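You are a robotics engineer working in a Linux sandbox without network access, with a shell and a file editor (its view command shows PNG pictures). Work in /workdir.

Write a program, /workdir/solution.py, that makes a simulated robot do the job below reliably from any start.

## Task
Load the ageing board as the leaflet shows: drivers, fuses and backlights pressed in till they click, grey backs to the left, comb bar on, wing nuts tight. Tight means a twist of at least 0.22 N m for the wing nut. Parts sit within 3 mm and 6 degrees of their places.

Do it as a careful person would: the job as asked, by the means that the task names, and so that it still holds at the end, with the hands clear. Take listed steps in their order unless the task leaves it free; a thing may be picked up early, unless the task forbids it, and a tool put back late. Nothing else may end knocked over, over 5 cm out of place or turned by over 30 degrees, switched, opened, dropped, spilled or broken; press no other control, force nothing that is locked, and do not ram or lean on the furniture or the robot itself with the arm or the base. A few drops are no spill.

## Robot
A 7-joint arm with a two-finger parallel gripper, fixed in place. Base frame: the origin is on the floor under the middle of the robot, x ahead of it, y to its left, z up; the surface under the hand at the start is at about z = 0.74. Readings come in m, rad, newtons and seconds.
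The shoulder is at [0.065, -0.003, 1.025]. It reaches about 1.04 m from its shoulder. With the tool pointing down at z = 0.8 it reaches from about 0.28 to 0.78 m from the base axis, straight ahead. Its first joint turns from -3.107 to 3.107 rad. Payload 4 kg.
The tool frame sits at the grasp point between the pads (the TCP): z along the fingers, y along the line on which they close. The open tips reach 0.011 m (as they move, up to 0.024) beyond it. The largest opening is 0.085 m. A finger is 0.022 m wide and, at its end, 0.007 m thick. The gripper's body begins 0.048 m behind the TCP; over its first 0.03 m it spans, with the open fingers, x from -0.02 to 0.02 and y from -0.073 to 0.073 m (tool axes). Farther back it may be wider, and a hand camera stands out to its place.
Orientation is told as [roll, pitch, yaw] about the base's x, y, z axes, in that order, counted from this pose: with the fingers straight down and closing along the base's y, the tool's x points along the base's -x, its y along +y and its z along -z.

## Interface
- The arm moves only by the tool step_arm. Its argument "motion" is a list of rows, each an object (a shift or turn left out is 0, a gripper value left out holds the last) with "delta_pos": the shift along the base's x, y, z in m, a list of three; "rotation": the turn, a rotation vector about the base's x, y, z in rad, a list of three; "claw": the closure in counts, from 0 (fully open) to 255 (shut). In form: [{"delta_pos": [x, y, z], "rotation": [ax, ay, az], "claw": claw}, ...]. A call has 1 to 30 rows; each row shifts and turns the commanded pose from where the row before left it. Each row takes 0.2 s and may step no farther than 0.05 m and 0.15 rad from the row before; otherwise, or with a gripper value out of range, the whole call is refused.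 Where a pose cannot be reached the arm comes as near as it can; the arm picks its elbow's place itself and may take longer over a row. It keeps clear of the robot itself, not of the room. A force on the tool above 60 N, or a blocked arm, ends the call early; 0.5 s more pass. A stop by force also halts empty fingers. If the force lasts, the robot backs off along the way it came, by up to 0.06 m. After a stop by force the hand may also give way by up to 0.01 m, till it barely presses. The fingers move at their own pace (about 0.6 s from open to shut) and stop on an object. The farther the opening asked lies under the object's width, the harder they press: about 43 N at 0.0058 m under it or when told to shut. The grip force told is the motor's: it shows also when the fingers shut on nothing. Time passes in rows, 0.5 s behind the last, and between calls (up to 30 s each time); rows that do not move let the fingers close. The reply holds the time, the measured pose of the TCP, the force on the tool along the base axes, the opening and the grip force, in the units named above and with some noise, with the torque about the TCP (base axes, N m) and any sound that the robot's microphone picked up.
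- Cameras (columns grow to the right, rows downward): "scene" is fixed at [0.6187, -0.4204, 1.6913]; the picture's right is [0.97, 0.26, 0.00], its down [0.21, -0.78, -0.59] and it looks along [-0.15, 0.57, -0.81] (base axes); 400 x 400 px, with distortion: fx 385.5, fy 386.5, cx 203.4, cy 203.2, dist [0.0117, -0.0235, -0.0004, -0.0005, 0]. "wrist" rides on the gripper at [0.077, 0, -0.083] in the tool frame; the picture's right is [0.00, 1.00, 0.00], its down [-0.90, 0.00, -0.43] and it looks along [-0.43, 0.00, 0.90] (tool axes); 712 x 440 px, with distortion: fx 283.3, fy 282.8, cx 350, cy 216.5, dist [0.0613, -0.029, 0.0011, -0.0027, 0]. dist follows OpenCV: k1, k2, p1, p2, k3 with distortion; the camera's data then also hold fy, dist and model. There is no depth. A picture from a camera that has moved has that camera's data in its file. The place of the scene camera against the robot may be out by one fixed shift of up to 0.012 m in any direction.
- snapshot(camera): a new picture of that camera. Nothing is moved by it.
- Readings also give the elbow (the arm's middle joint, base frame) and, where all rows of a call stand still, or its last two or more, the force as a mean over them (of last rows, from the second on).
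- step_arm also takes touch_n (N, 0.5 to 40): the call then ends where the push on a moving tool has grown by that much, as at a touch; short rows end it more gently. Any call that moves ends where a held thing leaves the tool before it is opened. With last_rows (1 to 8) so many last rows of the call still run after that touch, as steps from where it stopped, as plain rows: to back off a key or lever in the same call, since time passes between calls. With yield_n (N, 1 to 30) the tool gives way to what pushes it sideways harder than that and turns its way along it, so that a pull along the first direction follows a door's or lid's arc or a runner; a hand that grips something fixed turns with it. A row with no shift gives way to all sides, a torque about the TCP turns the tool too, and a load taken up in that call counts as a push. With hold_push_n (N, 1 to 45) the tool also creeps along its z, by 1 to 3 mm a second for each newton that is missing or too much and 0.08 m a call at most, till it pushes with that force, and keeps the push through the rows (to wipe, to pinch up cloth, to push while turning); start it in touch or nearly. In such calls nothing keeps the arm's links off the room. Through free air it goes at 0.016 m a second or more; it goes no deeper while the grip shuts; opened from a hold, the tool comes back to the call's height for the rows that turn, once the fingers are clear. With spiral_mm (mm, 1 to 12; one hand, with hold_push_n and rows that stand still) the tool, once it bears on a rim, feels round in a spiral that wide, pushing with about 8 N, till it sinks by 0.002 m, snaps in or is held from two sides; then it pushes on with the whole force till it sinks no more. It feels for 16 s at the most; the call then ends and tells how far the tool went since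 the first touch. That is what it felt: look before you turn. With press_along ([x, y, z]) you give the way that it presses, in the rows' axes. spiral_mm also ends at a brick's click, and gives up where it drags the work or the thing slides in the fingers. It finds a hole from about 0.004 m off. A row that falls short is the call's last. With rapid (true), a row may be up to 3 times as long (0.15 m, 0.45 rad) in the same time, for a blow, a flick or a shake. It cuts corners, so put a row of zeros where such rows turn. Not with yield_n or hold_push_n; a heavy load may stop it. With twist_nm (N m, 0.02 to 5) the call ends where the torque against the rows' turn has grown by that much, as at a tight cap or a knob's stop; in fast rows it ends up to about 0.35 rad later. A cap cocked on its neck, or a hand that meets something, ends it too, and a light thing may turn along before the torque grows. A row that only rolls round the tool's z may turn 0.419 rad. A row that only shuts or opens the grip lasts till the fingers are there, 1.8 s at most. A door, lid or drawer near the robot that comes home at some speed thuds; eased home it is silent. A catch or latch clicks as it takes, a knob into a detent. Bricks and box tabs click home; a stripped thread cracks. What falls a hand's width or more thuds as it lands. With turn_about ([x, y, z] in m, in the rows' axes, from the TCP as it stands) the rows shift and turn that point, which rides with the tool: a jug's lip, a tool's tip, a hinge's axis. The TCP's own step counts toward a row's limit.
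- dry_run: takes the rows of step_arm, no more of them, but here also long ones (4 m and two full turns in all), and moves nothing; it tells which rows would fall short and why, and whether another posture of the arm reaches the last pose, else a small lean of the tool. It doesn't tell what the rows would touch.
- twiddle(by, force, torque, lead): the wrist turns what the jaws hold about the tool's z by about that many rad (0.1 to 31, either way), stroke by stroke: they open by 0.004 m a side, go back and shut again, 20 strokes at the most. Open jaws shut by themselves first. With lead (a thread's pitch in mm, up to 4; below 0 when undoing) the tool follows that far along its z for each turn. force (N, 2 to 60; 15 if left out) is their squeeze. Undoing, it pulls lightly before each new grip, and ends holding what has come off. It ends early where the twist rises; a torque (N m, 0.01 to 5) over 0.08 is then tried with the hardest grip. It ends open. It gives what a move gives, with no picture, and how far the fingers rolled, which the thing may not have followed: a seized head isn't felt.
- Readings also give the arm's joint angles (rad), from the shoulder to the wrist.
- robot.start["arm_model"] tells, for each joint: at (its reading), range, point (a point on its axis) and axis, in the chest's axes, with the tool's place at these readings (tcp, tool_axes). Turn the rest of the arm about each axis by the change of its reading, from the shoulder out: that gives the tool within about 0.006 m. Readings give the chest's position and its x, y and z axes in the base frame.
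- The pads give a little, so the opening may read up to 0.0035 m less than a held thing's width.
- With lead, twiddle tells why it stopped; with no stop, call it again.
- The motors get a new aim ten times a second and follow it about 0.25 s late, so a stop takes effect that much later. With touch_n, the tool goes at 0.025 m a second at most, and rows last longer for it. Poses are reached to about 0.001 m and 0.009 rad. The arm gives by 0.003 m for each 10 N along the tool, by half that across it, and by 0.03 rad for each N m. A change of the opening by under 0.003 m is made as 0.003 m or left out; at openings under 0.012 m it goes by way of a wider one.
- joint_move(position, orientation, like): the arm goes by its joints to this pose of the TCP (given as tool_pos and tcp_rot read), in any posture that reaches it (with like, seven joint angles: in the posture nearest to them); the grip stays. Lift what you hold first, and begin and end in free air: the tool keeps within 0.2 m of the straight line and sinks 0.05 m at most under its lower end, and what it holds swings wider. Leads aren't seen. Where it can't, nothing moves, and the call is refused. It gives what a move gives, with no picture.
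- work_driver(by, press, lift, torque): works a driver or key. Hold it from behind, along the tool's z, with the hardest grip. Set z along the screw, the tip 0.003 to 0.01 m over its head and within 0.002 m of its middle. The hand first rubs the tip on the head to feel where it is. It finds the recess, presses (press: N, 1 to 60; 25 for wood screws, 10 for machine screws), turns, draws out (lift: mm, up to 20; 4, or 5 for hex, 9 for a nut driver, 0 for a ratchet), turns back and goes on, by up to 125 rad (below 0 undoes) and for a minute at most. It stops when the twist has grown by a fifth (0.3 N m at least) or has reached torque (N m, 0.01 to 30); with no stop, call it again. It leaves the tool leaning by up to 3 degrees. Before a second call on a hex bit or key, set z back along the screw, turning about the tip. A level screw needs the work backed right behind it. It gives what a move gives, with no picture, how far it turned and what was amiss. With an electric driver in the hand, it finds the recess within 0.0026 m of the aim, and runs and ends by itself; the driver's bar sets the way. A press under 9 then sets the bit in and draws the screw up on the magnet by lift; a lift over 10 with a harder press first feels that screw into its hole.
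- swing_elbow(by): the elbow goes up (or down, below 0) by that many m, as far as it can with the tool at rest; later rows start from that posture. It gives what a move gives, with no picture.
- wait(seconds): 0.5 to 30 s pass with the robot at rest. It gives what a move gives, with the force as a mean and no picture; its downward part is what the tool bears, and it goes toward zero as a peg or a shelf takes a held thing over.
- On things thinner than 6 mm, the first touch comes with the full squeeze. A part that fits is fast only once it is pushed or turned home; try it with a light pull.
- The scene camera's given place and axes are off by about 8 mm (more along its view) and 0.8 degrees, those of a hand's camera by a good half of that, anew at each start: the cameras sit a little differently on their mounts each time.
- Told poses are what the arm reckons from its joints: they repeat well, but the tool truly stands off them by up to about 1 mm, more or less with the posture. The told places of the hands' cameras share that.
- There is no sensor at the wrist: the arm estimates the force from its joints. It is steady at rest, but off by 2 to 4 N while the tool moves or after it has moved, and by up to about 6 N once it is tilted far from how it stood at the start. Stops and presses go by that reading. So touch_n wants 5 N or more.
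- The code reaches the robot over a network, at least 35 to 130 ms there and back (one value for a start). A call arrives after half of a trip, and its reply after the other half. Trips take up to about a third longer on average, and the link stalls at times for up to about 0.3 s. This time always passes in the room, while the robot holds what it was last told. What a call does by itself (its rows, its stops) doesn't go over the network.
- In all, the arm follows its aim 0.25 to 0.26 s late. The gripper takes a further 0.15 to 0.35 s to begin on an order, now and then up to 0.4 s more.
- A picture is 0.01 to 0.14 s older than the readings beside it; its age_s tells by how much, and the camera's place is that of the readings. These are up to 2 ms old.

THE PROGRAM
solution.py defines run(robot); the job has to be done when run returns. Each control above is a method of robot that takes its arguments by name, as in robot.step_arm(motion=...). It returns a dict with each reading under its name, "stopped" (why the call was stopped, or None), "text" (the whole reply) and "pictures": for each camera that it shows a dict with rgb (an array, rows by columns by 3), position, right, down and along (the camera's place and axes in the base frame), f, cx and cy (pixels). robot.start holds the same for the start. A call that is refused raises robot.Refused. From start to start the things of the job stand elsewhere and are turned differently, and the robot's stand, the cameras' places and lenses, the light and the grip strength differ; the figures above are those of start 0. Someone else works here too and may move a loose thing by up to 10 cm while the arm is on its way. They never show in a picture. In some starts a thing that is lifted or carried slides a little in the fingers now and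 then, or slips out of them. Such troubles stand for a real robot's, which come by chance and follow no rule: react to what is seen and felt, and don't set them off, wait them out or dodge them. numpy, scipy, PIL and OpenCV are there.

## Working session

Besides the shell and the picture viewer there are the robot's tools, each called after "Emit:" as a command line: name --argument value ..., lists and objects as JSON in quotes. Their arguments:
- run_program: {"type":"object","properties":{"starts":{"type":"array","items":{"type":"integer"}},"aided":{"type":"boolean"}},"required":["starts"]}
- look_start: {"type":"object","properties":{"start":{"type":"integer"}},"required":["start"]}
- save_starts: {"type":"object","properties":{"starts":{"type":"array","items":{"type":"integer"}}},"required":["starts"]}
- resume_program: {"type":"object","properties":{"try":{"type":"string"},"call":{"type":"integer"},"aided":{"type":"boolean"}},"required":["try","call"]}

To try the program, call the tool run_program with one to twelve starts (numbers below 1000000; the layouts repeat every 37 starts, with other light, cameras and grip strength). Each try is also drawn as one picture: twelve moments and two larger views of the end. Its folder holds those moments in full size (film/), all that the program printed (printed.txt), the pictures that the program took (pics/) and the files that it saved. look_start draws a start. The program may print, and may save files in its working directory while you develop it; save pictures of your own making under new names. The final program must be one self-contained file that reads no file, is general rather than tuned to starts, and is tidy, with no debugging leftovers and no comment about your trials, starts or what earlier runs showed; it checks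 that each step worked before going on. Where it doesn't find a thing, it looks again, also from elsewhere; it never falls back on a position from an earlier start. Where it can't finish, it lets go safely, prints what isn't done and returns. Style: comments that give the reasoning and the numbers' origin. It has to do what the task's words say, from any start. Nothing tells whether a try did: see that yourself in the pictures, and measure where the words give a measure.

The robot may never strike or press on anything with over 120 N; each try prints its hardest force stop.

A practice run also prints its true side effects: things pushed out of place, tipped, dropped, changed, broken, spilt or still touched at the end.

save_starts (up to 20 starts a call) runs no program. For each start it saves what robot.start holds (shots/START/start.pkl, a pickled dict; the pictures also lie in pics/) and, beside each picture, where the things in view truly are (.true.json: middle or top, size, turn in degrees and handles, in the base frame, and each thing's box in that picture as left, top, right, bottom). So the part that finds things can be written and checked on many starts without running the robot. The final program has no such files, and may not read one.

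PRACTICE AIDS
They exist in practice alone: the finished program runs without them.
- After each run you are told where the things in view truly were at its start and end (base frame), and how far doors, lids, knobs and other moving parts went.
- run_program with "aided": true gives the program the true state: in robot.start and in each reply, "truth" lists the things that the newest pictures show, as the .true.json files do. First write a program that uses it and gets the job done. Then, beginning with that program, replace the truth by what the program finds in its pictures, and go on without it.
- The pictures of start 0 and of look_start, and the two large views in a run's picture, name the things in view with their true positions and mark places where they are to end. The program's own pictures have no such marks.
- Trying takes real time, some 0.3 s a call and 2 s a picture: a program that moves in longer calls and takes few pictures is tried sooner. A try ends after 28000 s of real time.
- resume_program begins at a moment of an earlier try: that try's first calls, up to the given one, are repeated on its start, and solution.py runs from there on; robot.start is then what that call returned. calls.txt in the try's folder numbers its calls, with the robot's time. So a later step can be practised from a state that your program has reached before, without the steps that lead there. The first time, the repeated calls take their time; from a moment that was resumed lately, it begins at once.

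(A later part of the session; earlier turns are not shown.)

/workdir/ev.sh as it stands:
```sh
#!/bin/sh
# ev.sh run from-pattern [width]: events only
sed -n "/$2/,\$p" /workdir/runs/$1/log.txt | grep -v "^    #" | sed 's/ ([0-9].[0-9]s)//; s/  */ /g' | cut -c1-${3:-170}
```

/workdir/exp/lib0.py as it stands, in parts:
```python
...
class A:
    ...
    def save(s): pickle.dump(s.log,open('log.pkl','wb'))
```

```bash
cd /workdir && cat src/80_job.py
```

```text
# ---------------------------------------------------------------- the job

class Job:
    CLEAR = 0.016       # a held part's foot is this far over its socket or stud for the last picture

    def __init__(self, robot):
        self.arm, self.bench = Arm(robot), Bench()
        self.mover = Mover(self.arm, self.bench)
        self.eyes = Eyes(self.mover)
        self.undone = ["the whole job"]
        # The part in the hand, its grasp and its pose in the tool frame; where it and the tool were at first.
        self.part = self.grasp = self.held = self.origin = self.first_tool = None

    # Taking and leaving parts.

    def pick(self, part, grasp, least):
        """Takes the part if a last picture bears out at least the given share of its outline."""
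        arm, kind = self.arm, part.kind
        for _ in range(2):
            hover = backed(part.pose @ grasp.hand, HOVER)
            # The bar's place along its length shows only at an end, so the camera goes over one.
            aside = hover.shifted(level(hover.x) * 0.075).raised(0.02)
            if kind is BAR and self.mover.possible(aside, hand_boxes(grasp.opening), self.bench.obstacles()):
                hover = aside
            self.mover.go(hover, grasp.opening)
            pose, share = self.eyes.refit(self.eyes.shoot(), part)
            if share < least:
                raise Trouble(f"the {kind.name} is not where it was")
            moved, part.pose = np.linalg.norm(pose(kind.middle) - part.middle), pose
            if moved < 3 * MM:
                break
        tool = part.pose @ grasp.hand
        if span(backed(tool, HOVER).p - arm.aim.p) > 0.01:
            self.mover.go(backed(tool, HOVER))
        arm.move(backed(tool, HOVER - 0.01))
        # For a thin part that lies flat every tenth of a mm counts, so the tips go down till they touch.
        gap = hand_boxes(grasp.opening)[FINGERS].at(tool).corners()[..., 2].min() - self.bench.under(part.middle)[2]
        further = gap + 2 * MM if gap < 3 * MM and grasp.depth < 6 * MM else 0
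        if arm.lower(tool.p[2] - further, 7 if further else 12, rising(tool)) > further + 2.5 * MM:
            raise Trouble(f"something keeps the fingers off the {kind.name}")
        arm.grip(grasp.width - 8 * MM)      # the full force, but not the travel to wedge a part under a pad
        # Closing centres the part between the pads and squares it to them.
        held = arm.pose.inv() @ part.pose
        centre = held(grasp.hand([0, 0, tip_reach(grasp.width)]))
        held = held.turned(turn_onto(held.R @ grasp.axis, EY), centre).shifted(-EY * centre[1])
        self.part, self.grasp, self.held, self.origin, self.first_tool = part, grasp, held, part.pose, arm.pose
        part.doubt(part.pose)
        self.check_grip()
        self.mover.rise()
        self.check_grip()

    def check_grip(self):
        if abs(self.arm.width - self.grasp.width) > min(2.5 * MM, self.grasp.width / 2):
            raise Trouble(f"the {self.part.kind.name} is not in the fingers as it should be")

    def carry(self, pose):
        """Brings the held part to the pose."""
        self.mover.go(pose @ self.held.inv(), load=self.part.kind.boxes.at(self.held).grown(2 * MM))
        self.check_grip()

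    def let_go(self, pose):
        """Opens the fingers and lifts them off the part, which is now at the pose."""
        self.arm.ease_off()
        self.arm.grip(self.grasp.opening)
        self.part.pose, self.part = pose, None
        self.mover.rise()

    def sink(self, tool, slack):
        """Lowers the held part till it rests. Where it catches more than `slack` over the tool's pose,
        on a holder's rim, a stud's top or the shoulder under its thread, it feels round for the hole."""
        above = np.inf
        while True:
            before, above = above, self.arm.lower(tool.p[2] - 7 * MM, 7) - 7 * MM
            self.check_grip()
            if above < slack or above > before - 2 * MM:
                return above < slack
            self.arm.press(10, spiral_mm=3)

    def check_hold(self, pressed=False):
        """Takes a picture, and reads from it how the part now sits in the hand."""
        view, before = self.eyes.shoot(), self.held
        self.held = self.eyes.in_hand(view, self.part.kind, before, self.first_tool, pressed)
        for flip in self.part.kind.flips[1:]:
            if np.linalg.norm(turn_between(self.held.R, before.R @ flip.R)) < 1:
                self.origin = self.origin @ flip
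                raise Trouble(f"the {self.part.kind.name} is the other way round")
        return view

    def set_down(self, pose):
        """Puts the held part down at the pose, by feel. A holder's mouth can be 25 mm above that.
        A part that has sunk into a holder is placed by it; any other has to be looked at again."""
        part = self.part
        self.carry(pose.raised(0.04))
        self.check_hold()
        tool = pose @ self.held.inv()
        self.arm.move(tool.raised(0.032))
        sunk = self.sink(tool, 4 * MM)
        self.let_go(pose)
        part.measured = False
        if not (sunk and any(np.allclose(pose.p, holder.p) for holder in self.bench.empty_holders(part))):
            part.doubt(pose)

    def shove(self, part, tool, shift):
        """Pushes a part with the shut finger tips. They feel for the top that it lies on, to stay just over
        it. They go slowly, since a part that is pinched against something shoots away."""
        arm = self.arm
        part.pushes.append((part.middle, unit(shift)))
        self.mover.lower_tips(tool, 1.5 * MM)
        arm.ease_off()
        part.doubt(part.pose.shifted(shift * [1, 1, 0]))
        if arm.rows(arm.path([arm.aim.shifted(shift)], 2.5 * MM), touch_n=10):
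            arm.aim = arm.pose
        arm.move(arm.aim.shifted(-3 * MM * unit(shift)))
        self.mover.rise()

    def put_aside(self, tube):
        """Stands a tube that is in the way on the table, with room for the hand all round it."""
        for spot in self.bench.free_spots(tube, tube.middle, 0.1):
            if step := Planner(self.mover, tube, flat_pose(spot)).plan(0):
                try:
                    self.pick(tube, step[0], 0.58)
                    self.set_down(step[1])
                except Trouble:
                    self.recover(tube)
                return self.eyes.find(tube)
        return False

    def recover(self, part):
        """Frees the hand after a trouble. A part that it still holds goes back where it came from."""
        arm, bench, part = self.arm, self.bench, self.part or part
        arm.ease_off()
        if self.part:
            now = arm.pose @ self.held
            if lifted := np.linalg.norm(now.p - self.origin.p) > 5 * MM:
                arm.grip(0)
            if lifted and arm.width > 1.5 * MM:
                self.grasp = self.grasp._replace(width=arm.width, opening=max(self.grasp.opening, arm.width + 6 * MM))
                return self.set_down(self.origin)
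            part.doubt(part.kind.resting(now.R, bench.under(now(part.kind.middle))) if lifted else self.origin)
            self.part = None
            arm.grip(max(self.grasp.opening, arm.width + 6 * MM))
        elif part.pose:
            part.doubt(part.pose)
        self.mover.rise()

    # Fitting parts.

    def line_up(self, slot, home, pressed):
        """Holds the part just over its slot, by a picture of both. Returns the tool's pose for the
        part's being home."""
        self.carry(home.raised(slot.depth + self.CLEAR))
        view = self.check_hold(pressed)
        board = self.eyes.board_near(view, slot, slot.kind.boxes.at(self.arm.pose @ self.held))
        tool = board @ self.bench.board.inv() @ home @ self.held.inv()
        self.arm.move(tool.raised(slot.depth + self.CLEAR / 2))
        return tool

    def enter(self, tool, slot):
        """Lowers the part into its socket or onto its stud; if it lands on the rim, it feels round.
        Returns whether it got past the rim."""
        arm, rim = self.arm, tool.p[2] + slot.depth - 0.8 * MM
        arm.lower(max(tool.p[2], rim - 9 * MM), 8)
        self.check_grip()
        if arm.pose.p[2] > rim:
            arm.press(12, spiral_mm=3)
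        return arm.pose.p[2] < rim

    def plug(self, tool, slot):
        """Pushes harder step by step till the part clicks. Before the last steps it feels round, in case
        the part stands on the rim after all. Returns whether the part is in its socket, clicked or not."""
        self.enter(tool, slot)
        for force in (20, 28, 35, None, 25, 35):
            self.check_grip()
            if force:
                self.arm.push(force)
            else:
                self.arm.ease_off()
                self.arm.press(12, spiral_mm=3)
            if self.clicked():
                return True
            off = self.arm.pose.p - tool.p
            if span(off) > 4 * MM or off[2] < -4 * MM:      # beside the socket, or the part turns in the grip
                return False
        return off[2] < slot.depth - 0.8 * MM

    def clicked(self):
        return "snap" in self.arm.sounds or "click" in self.arm.sounds

    def push_home(self, part):
        """Above 36 N a part slides in the grip, so a stiffer one is pushed with the shut finger tips.
        They go on pushing only while they stay on its top."""
        arm, top = self.arm, part.pose @ flat_pose(UP * part.kind.corners[:, 2].max())
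        self.mover.touch(top, 8 * MM, part)
        for force in (20, 30, 38, 45, 51):      # a fit takes up to 45 N, and the reading may be 6 N too high
            arm.push(force)
            off = arm.pose.p - top.p - UP * tip_reach(0)
            if self.clicked() or span(off) > 4 * MM or off[2] < -1.5 * MM:
                break
        arm.ease_off()
        self.mover.rise()

    def slide_on(self, tool, slot):
        """A tube or the bar goes down the studs till it rests."""
        if not self.sink(tool, 12 * MM):     # the part may have slid in the grip by 6 mm, and the bar catch 5 mm up
            return False
        if slot.kind is BAR:
            # One end may still sit on a stud's shoulder, 3 mm high; a wiggle under a light push frees it.
            sizes, rates = np.array([[1.5 * MM, 1.5 * MM, 0, 0, 0, 0.012], [1, 1.5, 0, 0, 0, 2.5]])
            wiggle = [self.arm.aim.nudged(sizes * np.sin(rates * t)) for t in np.linspace(0, 4 * np.pi, 29)[1:]]
            self.arm.press(5, self.arm.path(wiggle))
            self.arm.press(10)
        return True

    def start_thread(self, tool, slot):
        """Gives the nut its first turn as it is held, with a light push, as far as the wrist goes. It may
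        be held off its middle, so the hand goes round the nut's axis and not its own."""
        arm = self.arm
        if not self.enter(tool, slot):
            return False
        angles = np.arange(0, -2.6 - arm.joints[6], -0.14)
        arm.press(6, [arm.STILL] + arm.path(arm.aim.turned(UP * angle, arm.aim(self.held.p)) for angle in angles))
        self.check_grip()
        return True

    def run_down(self, nut, home):
        """Screws the nut down in half turns till it is tight. The pads take its 16 mm hub, with the
        wings between them so that it cannot slip; opened to 48 mm they pass round the wings."""
        arm, hub, wide = self.arm, 16 * MM, 48 * MM
        last = bearing(home.p) - 60 * DEG       # the hand's yaw at the end of each stroke
        height, stroke = nut.pose.p[2] - home.p[2], (bearing(nut.pose.x) - last - 0.1) % np.pi + 0.1
        for count in range(24):     # about 12 are needed
            height -= PITCH * stroke / (2 * np.pi)
            tool = Pose(home.p + UP * (max(height, 0) + 3.5 * MM + tip_reach(hub)), hand_axes(heading(last + stroke)))
            if count:
                arm.roll(np.pi, 0.4)
            else:
                self.mover.go(tool.raised(0.025), wide)
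            arm.move(tool, step=0.015)
            arm.grip(0)
            try:
                if abs(arm.width - hub) > 3 * MM:
                    raise Trouble("the wing nut is not on its stud")
                while (left := wrap(stance(arm.aim)[0] - last - 1) + 1) > 0.05:
                    if arm.roll(-left, twist_nm=0.3) and self.tighten():
                        return
            finally:
                arm.grip(wide)
            stroke = wrap(stance(arm.aim)[0] - last) + np.pi
        raise Trouble("the wing nut does not get tight")

    def tighten(self):
        """Turns on in small steps and reads the twist at rest after each. The readings have no true zero,
        so they count from those of the last dozen strokes, when the nut ran free. They scatter by 0.1 N m,
        so the mean of three has to lie nearly three times that over the 0.22 N m that count as tight."""
        arm, zero = self.arm, np.median(self.arm.twists[-60:])
        for step in range(1, 26):
            arm.rows(arm.roll_rows(-0.04, 0.05) + [arm.STILL] * 2)
            twist = np.mean(arm.twists[-3:]) - zero
            if step >= 3 and twist > 0.5:
                return True
            if step >= 5 and twist < 0.15:      # the stop was only noise
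                break
        return False

    def insert(self, slot, home):
        """Gets the held part into its socket or onto its stud, and lets go of it."""
        arm = self.arm
        method = {TUBE: self.slide_on, BAR: self.slide_on, NUT: self.start_thread}.get(slot.kind, self.plug)
        for tries in range(3):
            tool = self.line_up(slot, home, tries > 0)
            if method(tool, slot):
                now = arm.pose @ self.held
                return self.let_go(Pose([*home.p[:2], now.p[2]], now.R) if slot.kind is NUT else home)
            arm.ease_off()
            slid = arm.pose.p[2] - tool.p[2] - slot.depth
            if slot.kind is CARD and abs(slid) < 7 * MM:        # it stands on the rim, which tells where its foot is
                self.held = arm.pose.inv() @ (arm.pose @ self.held).raised(-slid)
            arm.move(arm.aim.raised(tool.p[2] + slot.depth + self.CLEAR - arm.aim.p[2]), step=0.01)
        raise Trouble(f"the {slot.name} does not go in")

    def is_down(self, part, home):
        """Whether a part in its slot needs no more pushing. A shoulder or a backlight can hold an
        end of the bar up by 3 to 5 mm, which a touch beside each stud shows."""
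        if part.kind is not BAR:
            return self.clicked() or not part.kind.clicks
        heights = []
        for x in STUDS:
            heights.append(self.mover.touch(home @ flat_pose(mm(0.8 * x, 0, 14)), 8 * MM, part))
            self.mover.rise()
        return np.abs(heights).max() < 1.6 * MM

    def secure(self, part, slot, home):
        """Sees to it that a part in its slot is tight or all the way down, and is still there with the hand off it."""
        if part.kind is NUT:
            self.run_down(part, home)
            return self.mover.rise()
        if part.kind.clicks and not self.clicked():
            self.push_home(part)
        if not self.is_down(part, home):
            raise Trouble(f"the {slot.name} is not all the way down")
        if not self.eyes.confirm(part):
            raise Trouble(f"the {slot.name} has not stayed in its place")

    def advance(self, part, slot, chance, stir):
        """Takes the part one step on its way to the slot. Returns whether it is there now."""
        home = self.bench.board @ slot.pose
        off, slack = part.middle - home(part.kind.middle), slot.depth if part.kind is NUT else 3 * MM
        inside = span(off) < 3 * MM and part.pose.tilt < 6 * DEG and off[2] < slack
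        if not (inside and self.is_down(part, home)):
            planner = Planner(self.mover, part, home)
            step = planner.plan(chance)
            if step is None and (tube := planner.blocker()) and self.put_aside(tube):
                return False
            low = part.middle[2] < self.bench.table + 0.05      # from higher up a push would make it fall
            poor = step is None or low and (stir or step[0].cost > SHAKY and len(part.pushes) < 3)
            if poor and (push := planner.shove()):
                self.shove(part, *push)
                return False
            if step is None:
                raise Trouble(f"the {slot.name} cannot be gripped where it lies")
            grasp, goal = step
            self.arm.sounds = ""
            self.pick(part, grasp, 0.35 if chance else 0.58)       # after a trouble its pose is fresh
            if not np.allclose(goal.p, home.p):
                self.set_down(goal)
                return False
            self.insert(slot, goal)
        self.secure(part, slot, home)
        return True

    def load(self, slot):
        """Brings a part of the right kind and colour to the slot, starting afresh after each trouble.
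        Returns whether that worked."""
        spare = [p for p in self.bench.parts if (p.kind, p.colour, p.fitted) == (slot.kind, slot.colour, False)]
        if not spare:
            raise Trouble(f"there is no part for the {slot.name}")
        part, troubles, upset = min(spare, key=lambda p: (p.given_up, p.pose is None)), 0, False
        self.arm.sounds = ""
        for step in range(1, 31):
            try:
                # A part that gives much trouble, or gets no nearer to its slot, is shifted first.
                stir = upset and troubles == 5 or step % 10 == 0
                if upset:
                    self.recover(part)
                upset = False
                if troubles > 7 or part.pose is None and not self.eyes.find(part):
                    break
                if self.advance(part, slot, 0.5 * troubles, stir):
                    part.fitted = True
                    self.undone.remove(slot.name)
                    return True
            except TROUBLES as trouble:
                print(f"At the {slot.name}: {trouble}.")
                troubles, upset = troubles + 1, True
        if upset:
            self.recover(part)
        part.given_up += 1
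        return False

    def work(self):
        self.eyes.survey()
        slots = leaflet_steps(self.bench.zone_colours)
        self.undone = [slot.name for slot in slots]
        for part in self.bench.parts:
            with contextlib.suppress(*TROUBLES):        # it is looked for again when its turn comes
                self.eyes.find(part)
        for kind, waiting in itertools.groupby(slots, key=lambda slot: slot.kind):
            # A part that has fallen in among its like may come free only when they are gone.
            for _ in range(2):
                waiting = [slot for slot in waiting if not self.load(slot)]
            if waiting:
                raise Trouble(f"the {waiting[0].name} could not be fitted")

    def put_back(self):
        """A part that is still held goes back where it came from; failing that, it is lowered till it touches."""
        with contextlib.suppress(Trouble):
            if self.part:
                self.recover(self.part)
        if self.part:
            self.arm.lower(self.bench.table, 7)
            self.let_go(self.arm.pose @ self.held)

    def withdraw(self):
        self.arm.climb(self.bench.table + 0.25)


def run(robot):
    job = Job(robot)
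    for step in (job.work, job.put_back, job.withdraw):
        try:
            step()
        except Exception as trouble:        # whatever it is, the hand still has to let go and get clear
            print(f"Stopped: {trouble}.")
    print("Not done: " + ", ".join(job.undone) if job.undone else "The board is loaded.")
```

```bash
cd /workdir && ls runs | grep 044_start236; ls runs/044_start236 | head; ls runs/044_start236/pics | tail -20; ./ev.sh 044_start236 "== " 200 | grep -v "^ refit\|^ in_hand\|^ board_near\|^ line_up" | sed -n 1,140p
```

```text
044_start236
calls.txt
film
film.png
log.pkl
log.txt
pics
printed.txt
solution.py
939_wrist.json
939_wrist.png
941_wrist.json
941_wrist.png
943_wrist.json
943_wrist.png
946_wrist.json
946_wrist.png
954_wrist.json
954_wrist.png
975_wrist.json
975_wrist.png
977_wrist.json
977_wrist.png
979_wrist.json
979_wrist.png
982_wrist.json
982_wrist.png
989_wrist.json
989_wrist.png
== white driver
 plan NONE [815.4 247.8 746.6] [63.3 -0. 90. ]
 plan driver w=22/32 d=3.2 yaw 48 lean 55 roll -0 -> stage yaw -28 lean -35 at [480. 275. 755.] tilt 90 (15.3s)
 blocker [775.9 217.2 744.4] [-45. -0. 0.] (15.3s)
 plan spacer tube w=18/28 d=10.7 yaw 29 lean 15 roll 0 -> HOME yaw 5 lean 15 at [760. -60. 740.] tilt 0
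 sink True d=[0.5 0.1 0.7]
 examine for white spacer tube at [760. -60. 781.]
 match #99 white spacer tube g=1 n=0 score 0.64 [759.2 -59.8 739.9] [-84.4 0. -0. ] 
 match #99 white spacer tube g=5 n=13 score -0.40 [805.7 -39.4 739.1] [-138.9 -0. 88.6] 
 match #99 white spacer tube g=105 n=0 score 0.65 [759.2 -59.7 821.9] [-150.4 -0. 180. ] 
 match #99 white spacer tube g=1 n=0 score 0.71 [759.3 -59.7 739.9] [-90.7 0. 0. ] 
 match #99 white spacer tube g=105 n=0 score 0.70 [759.2 -59.7 739.9] [-19.4 0. 0. ] 
 ENTER white spacer tube [759.3 -59.7 739.9] [-90.7 0. 0. ]
 put_aside True [759.3 -59.7 739.9] [-90.7 0. 0. ] (17.2s)
 plan driver w=22/32 d=3.2 yaw 48 lean 55 roll -0 -> stage yaw -28 lean -35 at [480. 275. 755.] tilt 90 (13.3s)
 sink True d=[ 0.5 0.2 -2.2]
 examine for white driver at [480. 260. 755.]
 match #131 white driver g=1 n=0 score 0.91 [481.5 275.2 751.6] [-8.7 90. 82.6] 
 ENTER white driver [481.5 275.2 751.6] [-8.7 90. 82.6]
 plan driver w=14/24 d=11.0 yaw -119 lean -40 roll 0 -> HOME yaw 87 lean 50 at [394. 458. 763.] tilt 0
 push 20 F=[ 0.12 3.12 14.56] 
 push 28 F=[ 0.58 2.41 23.58] CLICK
 seat white driver True d=[-0.2 -0.3 -0.3]
 push 2 F=[-0.59 1.99 9.59] CLICK
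 push 2 F=[-1.53 2.15 2.51] CLICK
 loaded (59.5s)
== green driver
 plan driver w=24/34 d=10.8 yaw -52 lean -5 roll 0 -> stage yaw -0 lean -5 at [575. 123. 750.] tilt 90 (14.8s)
 sink True d=[ 0.6 -0.3 -3.1]
 examine for green driver at [560. 120. 750.]
 match #179 green driver g=1 n=0 score 0.98 [575.3 123.1 746.6] [-78.1 0. 90. ] 
 ENTER green driver [575.3 123.1 746.6] [-78.1 0. 90. ]
 plan driver w=30/40 d=4.5 yaw 91 lean 50 roll 0 -> stage yaw -118 lean -40 at [546. 125. 755.] tilt 90 (11.9s)
 !! Mover.go: Trouble('a move was stopped: stopped in row 8: the held thing left the tool; the commanded pose is now the measured one')
 !! Job.set_down: Trouble('a move was stopped: stopped in row 8: the held thing left the tool; the commanded pose is now the measured one')
PRINT At the green driver: a move was stopped: stopped in row 8: the held thing left the tool; the commanded pose is now the measured one.
 recovered likely [ 774.6 -138.1 752.6] [-169.4 -39.4 90.1]
 examine for green driver at [ 772. -123. 753.]
 match #199 green driver g=1 n=0 score -0.38 [ 773. -140.2 747.3] [-174.6 -56. 86.6] 
 match #199 green driver g=54 n=23 score 0.51 [ 767.3 -133.1 751.6] [-104. -90. 26.4] 
 match #199 green driver g=1 n=0 score -0.34 [ 771. -136.5 745.2] [-140.9 -58.1 50.9] 
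 match #199 green driver g=54 n=23 score 0.69 [ 767.3 -133.1 751.6] [-133.6 -90. 55.8] 
 match #199 green driver g=154 n=0 score 0.69 [ 767.3 -133.1 751.6] [-132.6 -90. 54.8] 
 ENTER green driver [ 767.3 -133.1 751.6] [-132.6 -90. 54.8]
 plan driver w=14/24 d=11.0 yaw -69 lean 15 roll -0 -> stage yaw -60 lean 15 at [768. 7. 755.] tilt 90
 sink True d=[ 0.3 -0.4 -3.3]
 push 2 F=[0.19 2.08 4.03] 
 push 2 F=[0.78 2.09 2.73] 
 examine for green driver at [760. 20. 755.]
 match #230 green driver g=1 n=0 score 0.90 [768.9 7. 751.6] [-154. -90. 95.6] 
 ENTER green driver [768.9 7. 751.6] [-154. -90. 95.6]
 plan driver w=14/24 d=10.9 yaw -61 lean 50 roll -0 -> HOME yaw 91 lean -40 at [449. 402. 763.] tilt 0
 !! Job.pick: Trouble('a move was stopped: stopped in row 5: the held thing left the tool; the commanded pose is now the measured one')
PRINT At the green driver: a move was stopped: stopped in row 5: the held thing left the tool; the commanded pose is now the measured one.
 recovered likely [768.7 7.5 751.6] [-129.7 -89.9 71.3]
 examine for green driver at [761. 20. 752.]
 match #251 green driver g=1 n=0 score 0.90 [768.7 6.7 751.6] [-167.9 -90. 109.6] 
 ENTER green driver [768.7 6.7 751.6] [-167.9 -90. 109.6]
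 plan driver w=14/24 d=10.9 yaw -61 lean 50 roll 0 -> HOME yaw 91 lean -40 at [449. 402. 763.] tilt 0
 push 20 F=[-0.08 -0.34 14.3 ] 
 push 28 F=[ 0.27 -0.16 22.66] CLICK
 seat green driver True d=[-0.2 -0.5 -0.1]
 push 2 F=[-0.35 -0.84 7.96] CLICK
 push 2 F=[0.75 0.33 3.2 ] CLICK
 loaded (57.3s)
== orange driver
 plan driver w=30/40 d=7.3 yaw -68 lean 5 roll -0 -> stage yaw 120 lean -12 at [614. 426. 750.] tilt 90 (10.8s)
 sink True d=[ 0.5 0.5 -1.9]
 examine for orange driver at [620. 440. 750.]
 match #307 orange driver g=1 n=0 score 0.99 [614.3 426.7 746.6] [155.6 0. 90. ] 
 ENTER orange driver [614.3 426.7 746.6] [155.6 0. 90. ]
 plan driver w=30/40 d=4.5 yaw -61 lean 50 roll 0 -> stage yaw -118 lean -40 at [465. 260. 755.] tilt 90 (10.6s)
 sink True d=[ 0.1 0.2 -1. ]
 examine for orange driver at [480. 260. 755.]
 match #332 orange driver g=1 n=0 score 0.92 [466.3 260. 751.6] [-102.2 -90. -78.9] 
 ENTER orange driver [466.3 260. 751.6] [-102.2 -90. -78.9]
 plan driver w=14/24 d=11.0 yaw -29 lean -35 roll -0 -> HOME yaw -81 lean 55 at [505. 347. 763.] tilt 0
 push 20 F=[ 3.93 0.34 13.02] CLICK
 seat orange driver True d=[-0.4 -0.2 -0.1]
 push 2 F=[ 2.92 -0.23 5.42] CLICK
 push 2 F=[ 1.48 -0.9 4.09] CLICK
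 push 2 F=[ 1.83 -0.74 2.48] CLICK
 loaded (31.8s)
== fuse of the white zone
 plan fuse w=5/15 d=9.2 yaw -63 lean -5 roll -0 -> HOME yaw 89 lean -5 at [420. 432. 764.] tilt 0
 push 20 F=[ 0.45 0.73 11.18] 
 push 28 F=[ 1.37 1.74 15.39] CLICK
 seat fuse of the white zone True d=[-0.8 -0.6 0.9]
 push 2 F=[2.72 2.77 6.18] CLICK
 push 2 F=[2.12 2.78 3.39] CLICK
 loaded
== fuse of the green zone
 plan fuse w=5/15 d=9.2 yaw -59 lean -5 roll -0 -> HOME yaw -83 lean -5 at [475. 377. 764.] tilt 0
 push 20 F=[ 1.16 3.13 12.96] 
 push 28 F=[ 2.28 2.52 15.31] CLICK
 seat fuse of the green zone True d=[ 0.3 -1.7 1. ]
 push 2 F=[2.99 3.66 6.9 ] CLICK
 push 2 F=[2.91 2.44 3.02] CLICK
 loaded
== fuse of the orange zone
 plan fuse w=5/15 d=10.0 yaw -55 lean 0 roll -0 -> HOME yaw -76 lean -0 at [530. 322. 764.] tilt 0
 push 20 F=[-0.48 1.38 12.04] 
 push 28 F=[ 1.04 1.68 15.8 ] CLICK
 seat fuse of the orange zone True d=[-0.8 -0.8 0.6]
 push 2 F=[1.52 2.56 6.97] CLICK
 push 2 F=[1.75 2.8 4.35] CLICK
 push 2 F=[2.21 3.14 2.86] CLICK
 loaded
== white backlight 1
 plan backlight w=3/14 d=10.9 yaw -20 lean -0 roll -0 -> HOME yaw -5 lean -0 at [428. 504. 763.] tilt 0
 push 20 F=[0.54 2.66 8.63] CLICK
 seat white backlight 1 True d=[ 0.2 -0.1 0.3]
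 push 2 F=[0.2 1.9 5.99] CLICK
 push 2 F=[0.64 2.33 3.48] CLICK
 loaded
== white backlight 2
 plan backlight w=3/14 d=10.9 yaw -23 lean -0 roll -0 -> HOME yaw -2 lean -0 at [446. 485. 763.] tilt 0
 push 20 F=[ 0.37 2.22 10.27] 
 push 28 F=[ 1.03 4.6 15.3 ] CLICK
 seat white backlight 2 True d=[-1. -1.1 0.8]
 push 2 F=[0.75 4.1 8.43] CLICK
 push 2 F=[1.35 4.81 4.38] CLICK
 push 2 F=[1.07 5.03 2.2 ] CLICK
 loaded
== white backlight 3
 plan backlight w=3/14 d=10.7 yaw -26 lean 20 roll -0 -> HOME yaw -0 lean 20 at [464. 467. 763.] tilt 0
 push 20 F=[0.54 4.32 6.67] 
 push 28 F=[ 2.04 5.36 15.02] CLICK
 seat white backlight 3 True d=[-1.3 -1.1 0.7]
 push 2 F=[2.55 5.58 7.43] CLICK
 push 2 F=[1.97 5.36 5.14] CLICK
 push 2 F=[2.68 5.43 2.89] CLICK
 loaded
== green backlight 1
 plan backlight w=3/14 d=10.7 yaw -16 lean 10 roll -0 -> HOME yaw 2 lean 10 at [483. 448. 763.] tilt 0
 push 20 F=[0.68 1.94 8.64] 
 push 28 F=[ 1.97 2.23 15.32] CLICK
 seat green backlight 1 True d=[-1.2 -1.1 0.7]
 push 2 F=[2.89 3.54 7.4 ] CLICK
 push 2 F=[2.67 3.15 4.36] CLICK
```

```bash
cd /workdir && cat src/40_things.py | sed -n 1,260p
```

```text
# ---------------------------------------------------------------- the things of the job
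# All sizes are in mm, measured in the hand camera's pictures by fitting these same models.
# A fixture's frame lies in the middle of its top, with x to the right and y away from the robot.

COLOURS = ("white", "green", "orange")      # the leaflet's order
ZONES = (-78, 0, 78)
CARD_SOCKETS = [x + dx for x in ZONES for dx in (-26, 0, 26)]
STUDS = (-140, 140)
BOARD_HEIGHT, PLATE_HEIGHT = 21.5, 4        # of the tops over the table
SOCKET_HEIGHT, STUD_HEIGHT = 10, 106
PITCH = 1.25 * MM                           # of the studs' M8 thread


class Fixture:
    """A thing that stays put: its model, the box it stands on, and the boxes of what stands on that."""

    def __init__(self, marks, base, fittings):
        self.model, self.base, self.fittings = Model(marks), Boxes.around(base), Boxes.around(*fittings)


SOCKETS = ([centred(x - 17, -37, 11.3, 3.15, (0, SOCKET_HEIGHT)) for x in ZONES]
           + [centred(x + 19, -37, 10.5, 2.85, (0, SOCKET_HEIGHT)) for x in ZONES]
           + [centred(x, 23, 4.1, 13.3, (0, SOCKET_HEIGHT)) for x in CARD_SOCKETS])
STRIPES = [centred(x, -9.1, 37, 3.1, (-0.02, 0)) for x in ZONES]
PRINT = centred(0, 0, 150, 60, (-0.02, 0))
BOARD = Fixture([(s, DARK) for s in SOCKETS] + [(PRINT, GREENER)]
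                + [(centred(x, -5, 37.25, 50.9, (-0.02, 0)), LINE) for x in ZONES],
                centred(0, 0, 159, 65, (-BOARD_HEIGHT, 0)),
                SOCKETS + [rod(x, 18, (0, STUD_HEIGHT), 4) for x in STUDS]
                + [centred(x, 0, 10, 40, (-BOARD_HEIGHT, -15)) for x in (-166, 166)])      # its feet

PLATE_TOP, RACK_TOP = centred(0, 0, 87.85, 107.3, (-PLATE_HEIGHT, 0)), centred(0, 0, 97.8, 111.8, (-PLATE_HEIGHT, 0))
FUSE_SEATS = [flat_pose(mm(x, -31.6, 3)) for x in (-55, 0, 55)]
TUBE_SEATS = [flat_pose(mm(x, 74.4, 0)) for x in (-40, 40)]
CARD_SEATS = [flat_pose(mm(x, y, 0), 90 * DEG) for x in (65, 0, -65) for y in (-75, 0, 75)]
PLATE = Fixture([(PLATE_TOP, REDDER)], PLATE_TOP,
                [centred(x, y, 11.8, 3.7, (0, 10)) for x in (-55, 0, 55) for y in (18, -30.6)]
                + [rod(x, y, (0, z), 3.5) for x in (-40, 40) for y, z in ((-77.5, 5), (74.4, 20))]      # pegs
                + [rod(x, y, (0, 2), 4) for x in (-80, 80) for y in (-99, 99)])                         # screws
RACK = Fixture([(RACK_TOP, REDDER)], RACK_TOP,
               [seat(centred(0, 0, 22.7, 5.2, (0, 24.5))) for seat in CARD_SEATS]
               + [rod(x, y, (0, 2), 4) for x in (-90, 90) for y in (-104, 104)])

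# The leaflet is an A3 panel that leans back by 30 degrees on a flat foot. Its frame lies on the
# table under the middle of its lower edge.
PANEL = Boxes.around(box((-211, 211), (0, 300), (-6, 0))).at(Pose(mm(0, 0, 5), turn(EX * 60 * DEG)))
LEAFLET = Model([(PANEL.corners()[0], PALER)])
LEAFLET_BOXES = PANEL + Boxes.around(box((-211, 211), (0, 200), (0, 6)))


def skin(solids, count):
    """Points spread evenly over the surfaces of convex solids, and the normals there."""
    hulls = [ConvexHull(solid) for solid in solids]
    faces = np.vstack([hull.points[hull.simplices] for hull in hulls])
    areas = np.cumsum(np.linalg.norm(np.cross(faces[:, 1] - faces[:, 0], faces[:, 2] - faces[:, 0]), axis=1))
    k = np.searchsorted(areas, (np.arange(count) + 0.5) / count * areas[-1])
    shares = np.random.default_rng(0).dirichlet((1, 1, 1), count)
    return np.einsum("nk,nki->ni", shares, faces[k]), np.vstack([hull.equations[:, :3] for hull in hulls])[k]


class Kind:
    """A kind of part. Its frame has the origin under its foot, z up as it is fitted, x its long way.

    body, blade: convex solids. The body has the part's colour; the blade, if any, goes into a socket.
    grips: (axis to close along, width, point to hold, how far the pads may reach past that point).
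    spare_grips: more of them, good only for moving the part about.
    rests: the turns from upright (in degrees about its x, y and z in turn) in which it can lie on a flat top.
    twins: the number of turns about z that leave it the same.
    slant: how far from its z the hand may point when it is fitted, in degrees.
    play: how far it can lean in its holder, in degrees.
    shiny: whether it is of bare metal, which mirrors its surroundings.
    """

    def __init__(self, name, body, blade, grips, rests, twins, slant, play=0, shiny=False, spare_grips=()):
        self.name, self.slant, self.play, self.shiny, solids = name, slant * DEG, play, shiny, body + blade
        self.clicks, (self.skin, self.normals), self.shell = bool(blade), skin(body, 240), skin(solids, 6000)[0]
        self.model, self.boxes = Model([(s, ANY) for s in solids]), Boxes.around(*solids)
        self.corners = np.vstack(solids)
        self.middle = (self.corners.min(0) + self.corners.max(0)) / 2
        self.radius = np.linalg.norm(self.corners - self.middle, axis=1).max()
        self.grips, self.spare_grips = ([(axis, width * MM, mm(*point), bite * MM) for axis, width, point, bite in some]
                                        for some in (grips, spare_grips))
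        self.rests = list(Rotation.from_euler("XYZ", rests, degrees=True).as_matrix())
        self.lies = self.rests + [np.eye(3)] * ((0, 0, 0) not in rests)       # a holder keeps it upright
        # The half turns that leave the body as it is, though not the blade.
        self.flips = [Pose().turned(axis * np.pi, np.vstack(body).mean(0)) for axis in (0 * UP, EX, EY, UP)]
        self.twins = [flat_pose((0, 0, 0), a) for a in np.arange(twins) * 2 * np.pi / twins]

    def showing(self, normals, to_eye):
        """How much the points of its skin count in a view. Where metal mirrors the table, they hardly do."""
        facing = np.maximum(normals @ to_eye, 0)
        return facing * np.where(self.shiny & (2 * facing * normals[..., 2] < to_eye[2] + 0.1), 0.15, 1)

    def resting(self, R, point):
        """The pose with axes R that has its middle over `point` and its lowest corner level with it."""
        return pose_with(R, self.middle, point - UP * ((self.corners - self.middle) @ R[2]).min())

    def lying(self, point, yaw):
        """The part at rest over the point, in each way that it can lie and at each turn from `yaw` on."""
        step = 90 if self.radius > 0.03 else 20       # a long part's direction is plain to see
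        return [self.resting(turn(UP * (yaw + more * DEG)) @ R, point) for R in self.lies
                for more in range(0, 360 // len(self.twins) if abs(R[2, 2]) > 0.99 else 360, step)]


WING = [(8.1, 2.4), (12.15, 3.3), (18.8, 13.1), (17.6, 20.2), (12.3, 20.2), (6.9, 11.65)]
DRIVER = Kind("driver", [centred(0, 0, 11.8, 6.75, (8.1, 29.8))], [centred(0, 0, 8, 0.6, (0, 8.1))],
              [(EX, 24, (0, 0, 20), 9), (EY, 14, (0, 0, 20), 9), (UP, 30, (0, 0, 15), 6)],
              [(90, 0, 0), (0, 90, 0), (180, 0, 0)], twins=2, slant=60, spare_grips=[(UP, 21.7, (0, 0, 19), 3)])
FUSE = Kind("fuse", [centred(0, 0, 9.5, 2.5, (7, 20))], [centred(0, 0, 7.3, 0.4, (0, 7))],
            [(EY, 5, (0, 0, 15.5), 5.5), (EX, 19, (0, 0, 14.5), 4)],
            [(90, 0, 0), (0, 90, 0), (180, 0, 0)], twins=2, slant=60, play=8)
# A backlight's grey back is on its +y side; its tab is 5 mm off the middle, so it has no twin.
CARD = Kind("backlight", [centred(0, 0, 19, 1.5, (8, 85))], [centred(5, 0, 10, 0.6, (0, 8))],
            [(EY, 3, (5, 0, 76), 7), (EX, 38, (0, 0, 76), 8)],
            [(90, 0, 0), (-90, 0, 0), (0, 90, 0), (0, -90, 0)], twins=1, slant=75, play=2,
            spare_grips=[(EX, 38, (0, 0, z), 7) for z in (46, 17)]
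            + [(EY, 3, (x, 0, z), 5) for x in (-13, 13) for z in (76, 46, 17)])
EITHER_WAY = [Pose(), flat_pose((0, 0, 0), np.pi)]
TUBE = Kind("spacer tube", [rod(0, 0, (0, 82), 9)], [], [(EX, 18, (0, 0, 72), 8)],
            [(0, 0, 0), (90, 0, 0)], twins=12, slant=75, shiny=True,
            spare_grips=[(EX, 18, (0, 0, z), 7) for z in (41, 10)])
BAR = Kind("comb bar", [centred(0, 0, 153, 12, (0, 14))], [], [(EY, 24, (0, 0, 10.5), 3.5)],
           [(0, 0, 0)], twins=2, slant=25)
NUT = Kind("wing nut", [rod(0, 0, (0, 10.4), 8)] + [mm(*[(s * x, y, z) for x, z in WING for y in (-2, 2)])
                                                     for s in (-1, 1)], [],
           [(EX, 37.6, (0, 0, 13.5), 8)],
           [(0, 0, 0), (90, 0, 0), (90, 0, 17), (90, 0, -17), (121.4, 0, 0), (180, 0, 0)], twins=2, slant=3,
           shiny=True, spare_grips=[(EY, 16, (0, 0, 5), 4)])


class Part:
    """One part. Its pose is None while its place is not known, and while it is in the hand."""

    def __init__(self, kind, colour, pose=None):
        self.kind, self.colour, self.pose = kind, colour, pose
        self.likely = None          # the pose to look for it in first
        self.fitted = False
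        self.given_up = 0           # how often
        self.pushes = []            # where it lay each time it was pushed, and which way that was
        self.measured = False       # in depth, by several pictures; else its holder gave the pose

    def doubt(self, likely):
        """The part has to be looked for before it is handled again."""
        self.pose, self.likely = None, likely

    def in_vain(self, way, end):
        """How much a push along `way` to `end` undoes earlier ones, or repeats those that did not move the part."""
        return sum(np.exp(-span(end - start) / 0.012) + 3 * (span(self.middle - start) < 8 * MM and way @ other > 0.8)
                   for start, other in self.pushes)

    @property
    def colours(self):
        return {self.colour, "white"} if self.kind is CARD else {self.colour}      # grey counts as white

    @property
    def seated(self):
        """Whether it stands in a holder or a socket; nothing else keeps a part upright on its blade."""
        return self.kind.clicks and self.pose.tilt < 15 * DEG

    @property
    def middle(self):
        return self.pose(self.kind.middle)


class Slot:
    """A place on the board: the pose of the part that is home there, and the height (mm) of the
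    socket or stud at which the part's foot first meets it."""

    def __init__(self, name, kind, colour, place, mouth, yaw=0.0):
        self.name, self.kind, self.colour = name, kind, colour
        self.pose, self.depth = flat_pose(mm(*place), yaw), (mouth - place[2]) * MM


def leaflet_steps(zone_colours):
    """The slots in the leaflet's order. In each zone the driver is on the left and the fuse on the
    right; a backlight turned by 90 degrees has its grey back to the left."""
    zones = [(colour, ZONES[zone_colours.index(colour)]) for colour in COLOURS]
    ends = list(zip(("left", "right"), STUDS))
    return ([Slot(f"{c} driver", DRIVER, c, (x - 17, -38, 2), SOCKET_HEIGHT) for c, x in zones]
            + [Slot(f"fuse of the {c} zone", FUSE, "purple", (x + 19, -38, 3), SOCKET_HEIGHT) for c, x in zones]
            + [Slot(f"{c} backlight {k + 1}", CARD, c, (x + 26 * (k - 1), 18, 2), SOCKET_HEIGHT, 90 * DEG)
               for c, x in zones for k in range(3)]
            + [Slot(f"{end} spacer tube", TUBE, "white", (x, 18, 0), STUD_HEIGHT) for end, x in ends]
            + [Slot("comb bar", BAR, "blue", (0, 18, 82), STUD_HEIGHT)]
            + [Slot(f"{end} wing nut", NUT, "white", (x, 18, 96), STUD_HEIGHT) for end, x in ends])
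```

```bash
cd /workdir && ./ev.sh 044_start236 "== green backlight 1" 200 | grep -v "^ push 2 \|^ line_up" | sed -n 1,80p; ls runs/044_start236/pics | grep png | tr '\n' ' '; ls runs/044_start236/film
```

```text
== green backlight 1
 plan backlight w=3/14 d=10.7 yaw -16 lean 10 roll -0 -> HOME yaw 2 lean 10 at [483. 448. 763.] tilt 0
 refit #488 backlight share 1.00 moved [ 1. -0.6 -0. ] rot [1. 1.1 0.4] 
 in_hand #496 foot d(tool)=[-0.4 -0. -0.2] rot [ 0.2 -0.3 0.1] share 0.97/0.97 
 board_near #496 d=[ 0.2 -0.2 0.1]
 push 20 F=[0.68 1.94 8.64] 
 push 28 F=[ 1.97 2.23 15.32] CLICK
 seat green backlight 1 True d=[-1.2 -1.1 0.7]
 refit #506 backlight share 0.86 moved [-0.7 -1. 0.1] rot [ 0. -0.1 0.1] 
 loaded
== green backlight 2
 plan backlight w=3/14 d=10.9 yaw -31 lean -0 roll -0 -> HOME yaw 4 lean -0 at [501. 430. 763.] tilt 0
 refit #510 backlight share 1.00 moved [ 0.8 -0.6 -0. ] rot [1.2 1.2 0.2] 
 in_hand #519 foot d(tool)=[-0.3 0.4 -0.1] rot [-0.1 -0.2 -0.1] share 0.95/0.95 
 board_near #519 d=[ 0.2 -0.3 -0.2]
 push 20 F=[0.01 1.94 8.77] CLICK
 seat green backlight 2 True d=[0.2 0.3 0.7]
 refit #527 backlight share 0.86 moved [ 0.2 -0.3 0. ] rot [-0.1 -0.2 0.1] 
 loaded
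== green backlight 3
 plan backlight w=3/14 d=10.6 yaw -28 lean 5 roll -0 -> HOME yaw 7 lean 5 at [519. 412. 763.] tilt 0
 refit #530 backlight share 0.86 moved [-0.4 1. -0.1] rot [-1.2 -1.2 -0.1] 
 in_hand #539 foot d(tool)=[0.2 0.2 6.4] rot [0.1 0.1 0. ] share 0.90/0.90 
 board_near #539 d=[ 0. -0.3 0. ]
 push 20 F=[ 0.05 0.67 13.07] 
 push 28 F=[ 0.72 2.25 12.79] CLICK
 seat green backlight 3 True d=[-0.4 -0.5 -2. ]
 refit #549 backlight share 0.88 moved [-0.8 -0.8 0.1] rot [-0. -0.1 -0.1] 
 loaded
== orange backlight 1
 plan backlight w=3/14 d=10.9 yaw -18 lean -0 roll -0 -> HOME yaw 9 lean -0 at [538. 393. 763.] tilt 0
 refit #552 backlight share 1.00 moved [ 1. -0.5 -0. ] rot [1.1 1.2 0.4] 
 in_hand #561 foot d(tool)=[-0.5 0.2 -0.2] rot [-0. -0.2 -0. ] share 0.93/0.93 
 board_near #561 d=[-0.1 -0.1 -0.1]
 push 20 F=[2.3 0.57 9.5 ] 
 push 28 F=[ 3.5 0.32 15.53] CLICK
 seat orange backlight 1 True d=[-1.5 -0.7 1. ]
 refit #571 backlight share 0.81 moved [-0.6 -0.7 0.1] rot [-0.1 -0.2 -0. ] 
 loaded
== orange backlight 2
 plan backlight w=3/14 d=10.9 yaw -26 lean -0 roll -0 -> HOME yaw 11 lean -0 at [556. 375. 763.] tilt 0
 refit #574 backlight share 0.99 moved [ 0.9 -0.9 -0. ] rot [1.2 1.2 0.4] 
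 in_hand #583 foot d(tool)=[-0. 0.4 0.1] rot [-0. -0.1 -0. ] share 0.92/0.92 
 board_near #583 d=[-0.1 -0.2 -0.2]
 push 20 F=[1.99 3.57 7.48] 
 push 28 F=[ 1.91 4.49 15.44] CLICK
 seat orange backlight 2 True d=[-1.2 -0.6 1. ]
 refit #593 backlight share 0.86 moved [-0.7 -0.6 0.1] rot [-0.2 -0.3 0.2] 
 loaded
== orange backlight 3
 plan backlight w=3/14 d=10.6 yaw -21 lean 15 roll 0 -> HOME yaw 13 lean 15 at [575. 357. 763.] tilt 0
 refit #596 backlight share 1.00 moved [ 0.7 -0.7 -0. ] rot [1.1 1.1 0.5] 
 in_hand #605 foot d(tool)=[-0.1 0.1 -0. ] rot [ 0.1 -0.1 -0. ] share 1.00/1.00 
 board_near #605 d=[-0.1 -0.1 0. ]
 push 20 F=[1.6 2.06 9.93] 
 push 28 F=[ 1.97 3.07 12.84] CLICK
 seat orange backlight 3 True d=[-1.7 -0.8 0.9]
 refit #615 backlight share 0.84 moved [-0.8 -0.2 0.1] rot [-0.2 -0.3 -0. ] 
 loaded
== left spacer tube
 plan spacer tube w=18/28 d=11.0 yaw 24 lean 10 roll -0 -> HOME yaw -8 lean 10 at [402. 529. 761.] tilt 0
 refit #618 spacer tube share 0.80 moved [0.5 0. 0. ] rot [ 0.1 -0. -0. ] 
 in_hand #626 foot d(tool)=[ 0.2 -0.1 0.1] rot [ 0.3 -0.1 0.1] share 0.86/0.88 
 board_near #626 d=[ 0.3 0. -0.2]
 sink True d=[0.4 0.2 0.9]
 seat left spacer tube True d=[0.4 0.2 0.9]
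 refit #635 spacer tube share 0.81 moved [ 0.5 -0.5 0. ] rot [-0.1 0.1 -0. ] 
 loaded
== right spacer tube
 plan spacer tube w=18/28 d=10.9 yaw 4 lean 5 roll -0 -> HOME yaw 16 lean 5 at [600. 331. 761.] tilt 0
 refit #640 spacer tube share 0.66 moved [-0.1 -0.1 0.1] rot [-0.1 0. -0. ] 
 in_hand #649 foot d(tool)=[ 0.2 -0.3 -0. ] rot [0.4 0.1 0.1] share 0.95/0.95 
 board_near #649 d=[-0.3 -0.2 -0.2]
 sink True d=[-0. 0.4 0.4]
 seat right spacer tube True d=[-0. 0.4 0.4]
 refit #655 spacer tube share 0.76 moved [-0.3 -0.1 0. ] rot [-0.1 -0. -0. ] 
 loaded
== comb bar
 plan comb bar w=24/34 d=7.0 yaw -84 lean 0 roll -0 -> HOME yaw -86 lean -0 at [501. 430. 843.] tilt 0
 refit #658 comb bar share 1.00 moved [-0.1 -0.1 -0.1] rot [ 0.1 0.1 -0. ] 
000_scene.png 000_wrist.png 004_wrist.png 008_wrist.png 010_wrist.png 013_wrist.png 015_wrist.png 018_wrist.png 020_wrist.png 023_wrist.png 025_wrist.png 028_wrist.png 034_wrist.png 037_wrist.png 041_wrist.png 046_wrist.png 049_wrist.png 060_wrist.png 062_wrist.png 064_wrist.png 067_wrist.png 069_wrist.png 071_wrist.png 076_wrist.png 079_wrist.png 081_wrist.png 085_wrist.png 087_wrist.png 089_wrist.png 094_wrist.png 096_wrist.png 098_wrist.png 1010_wrist.png 1012_wrist.png 1014_wrist.png 1017_wrist.png 101_wrist.png 1024_wrist.png 103_wrist.png 1043_wrist.png 1045_wrist.png 1047_wrist.png 1052_wrist.png 105_wrist.png 1061_wrist.png 1081_wrist.png 1083_wrist.png 1085_wrist.png 1088_wrist.png 108_wrist.png 1095_wrist.png 1116_wrist.png 1118_wrist.png 1120_wrist.png 1124_wrist.png 1135_wrist.png 114_wrist.png 1155_wrist.png 1157_wrist.png 1159_wrist.png 1163_wrist.png 1170_wrist.png 1189_wrist.png 1191_wrist.png 1193_wrist.png 1196_wrist.png 1203_wrist.png 121_wrist.png 1223_wrist.png 1225_wrist.png 1227_wrist.png 1230_wrist.png 1239_wrist.png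 123_wrist.png 126_wrist.png 128_wrist.png 130_wrist.png 133_wrist.png 139_wrist.png 151_wrist.png 158_wrist.png 160_wrist.png 162_wrist.png 167_wrist.png 179_wrist.png 189_wrist.png 197_wrist.png 205_wrist.png 211_wrist.png 213_wrist.png 215_wrist.png 220_wrist.png 233_wrist.png 235_wrist.png 237_wrist.png 239_wrist.png 241_wrist.png 243_wrist.png 249_wrist.png 257_wrist.png 266_wrist.png 268_wrist.png 272_wrist.png 277_wrist.png 288_wrist.png 290_wrist.png 294_wrist.png 300_wrist.png 312_wrist.png 322_wrist.png 329_wrist.png 340_wrist.png 348_wrist.png 350_wrist.png 354_wrist.png 357_wrist.png 367_wrist.png 374_wrist.png 376_wrist.png 378_wrist.png 381_wrist.png 391_wrist.png 400_wrist.png 403_wrist.png 415_wrist.png 424_wrist.png 430_wrist.png 439_wrist.png 448_wrist.png 451_wrist.png 458_wrist.png 469_wrist.png 472_wrist.png 480_wrist.png 488_wrist.png 492_wrist.png 500_wrist.png 510_wrist.png 513_wrist.png 523_wrist.png 533_wrist.png 536_wrist.png 544_wrist.png 554_wrist.png 559_wrist.png 568_wrist.png 576_wrist.png 579_wrist.png 588_wrist.png 599_wrist.png 602_wrist.png 611_wrist.png 621_wrist.png 624_wrist.png 634_wrist.png 644_wrist.png 647_wrist.png 656_wrist.png 667_wrist.png 670_wrist.png 678_wrist.png 687_wrist.png 692_wrist.png 702_wrist.png 708_wrist.png 711_wrist.png 724_wrist.png 726_wrist.png 728_wrist.png 731_wrist.png 741_wrist.png 760_wrist.png 762_wrist.png 764_wrist.png 767_wrist.png 774_wrist.png 794_wrist.png 796_wrist.png 798_wrist.png 802_wrist.png 812_wrist.png 832_wrist.png 834_wrist.png 836_wrist.png 840_wrist.png 849_wrist.png 869_wrist.png 871_wrist.png 873_wrist.png 876_wrist.png 883_wrist.png 903_wrist.png 905_wrist.png 907_wrist.png 910_wrist.png 919_wrist.png 939_wrist.png 941_wrist.png 943_wrist.png 946_wrist.png 954_wrist.png 975_wrist.png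 977_wrist.png 979_wrist.png 982_wrist.png 989_wrist.png 00_0s.png
01_50s.png
02_95s.png
03_201s.png
04_334s.png
05_548s.png
06_756s.png
07_1036s.png
08_1276s.png
09_1574s.png
10_1839s.png
11_2220s.png
```

```bash
cd /workdir && python -c "
from PIL import Image
ims=[Image.open(f'runs/044_start236/pics/{n}_wrist.png') for n in (724,726,728,731,711,667)]
W,H=ims[0].size
M=Image.new('RGB',(2*W,3*H))
for i,m in enumerate(ims): M.paste(m,((i%2)*W,(i//2)*H))
M.save('v/a.png')
"
```

```text
(no output)
```

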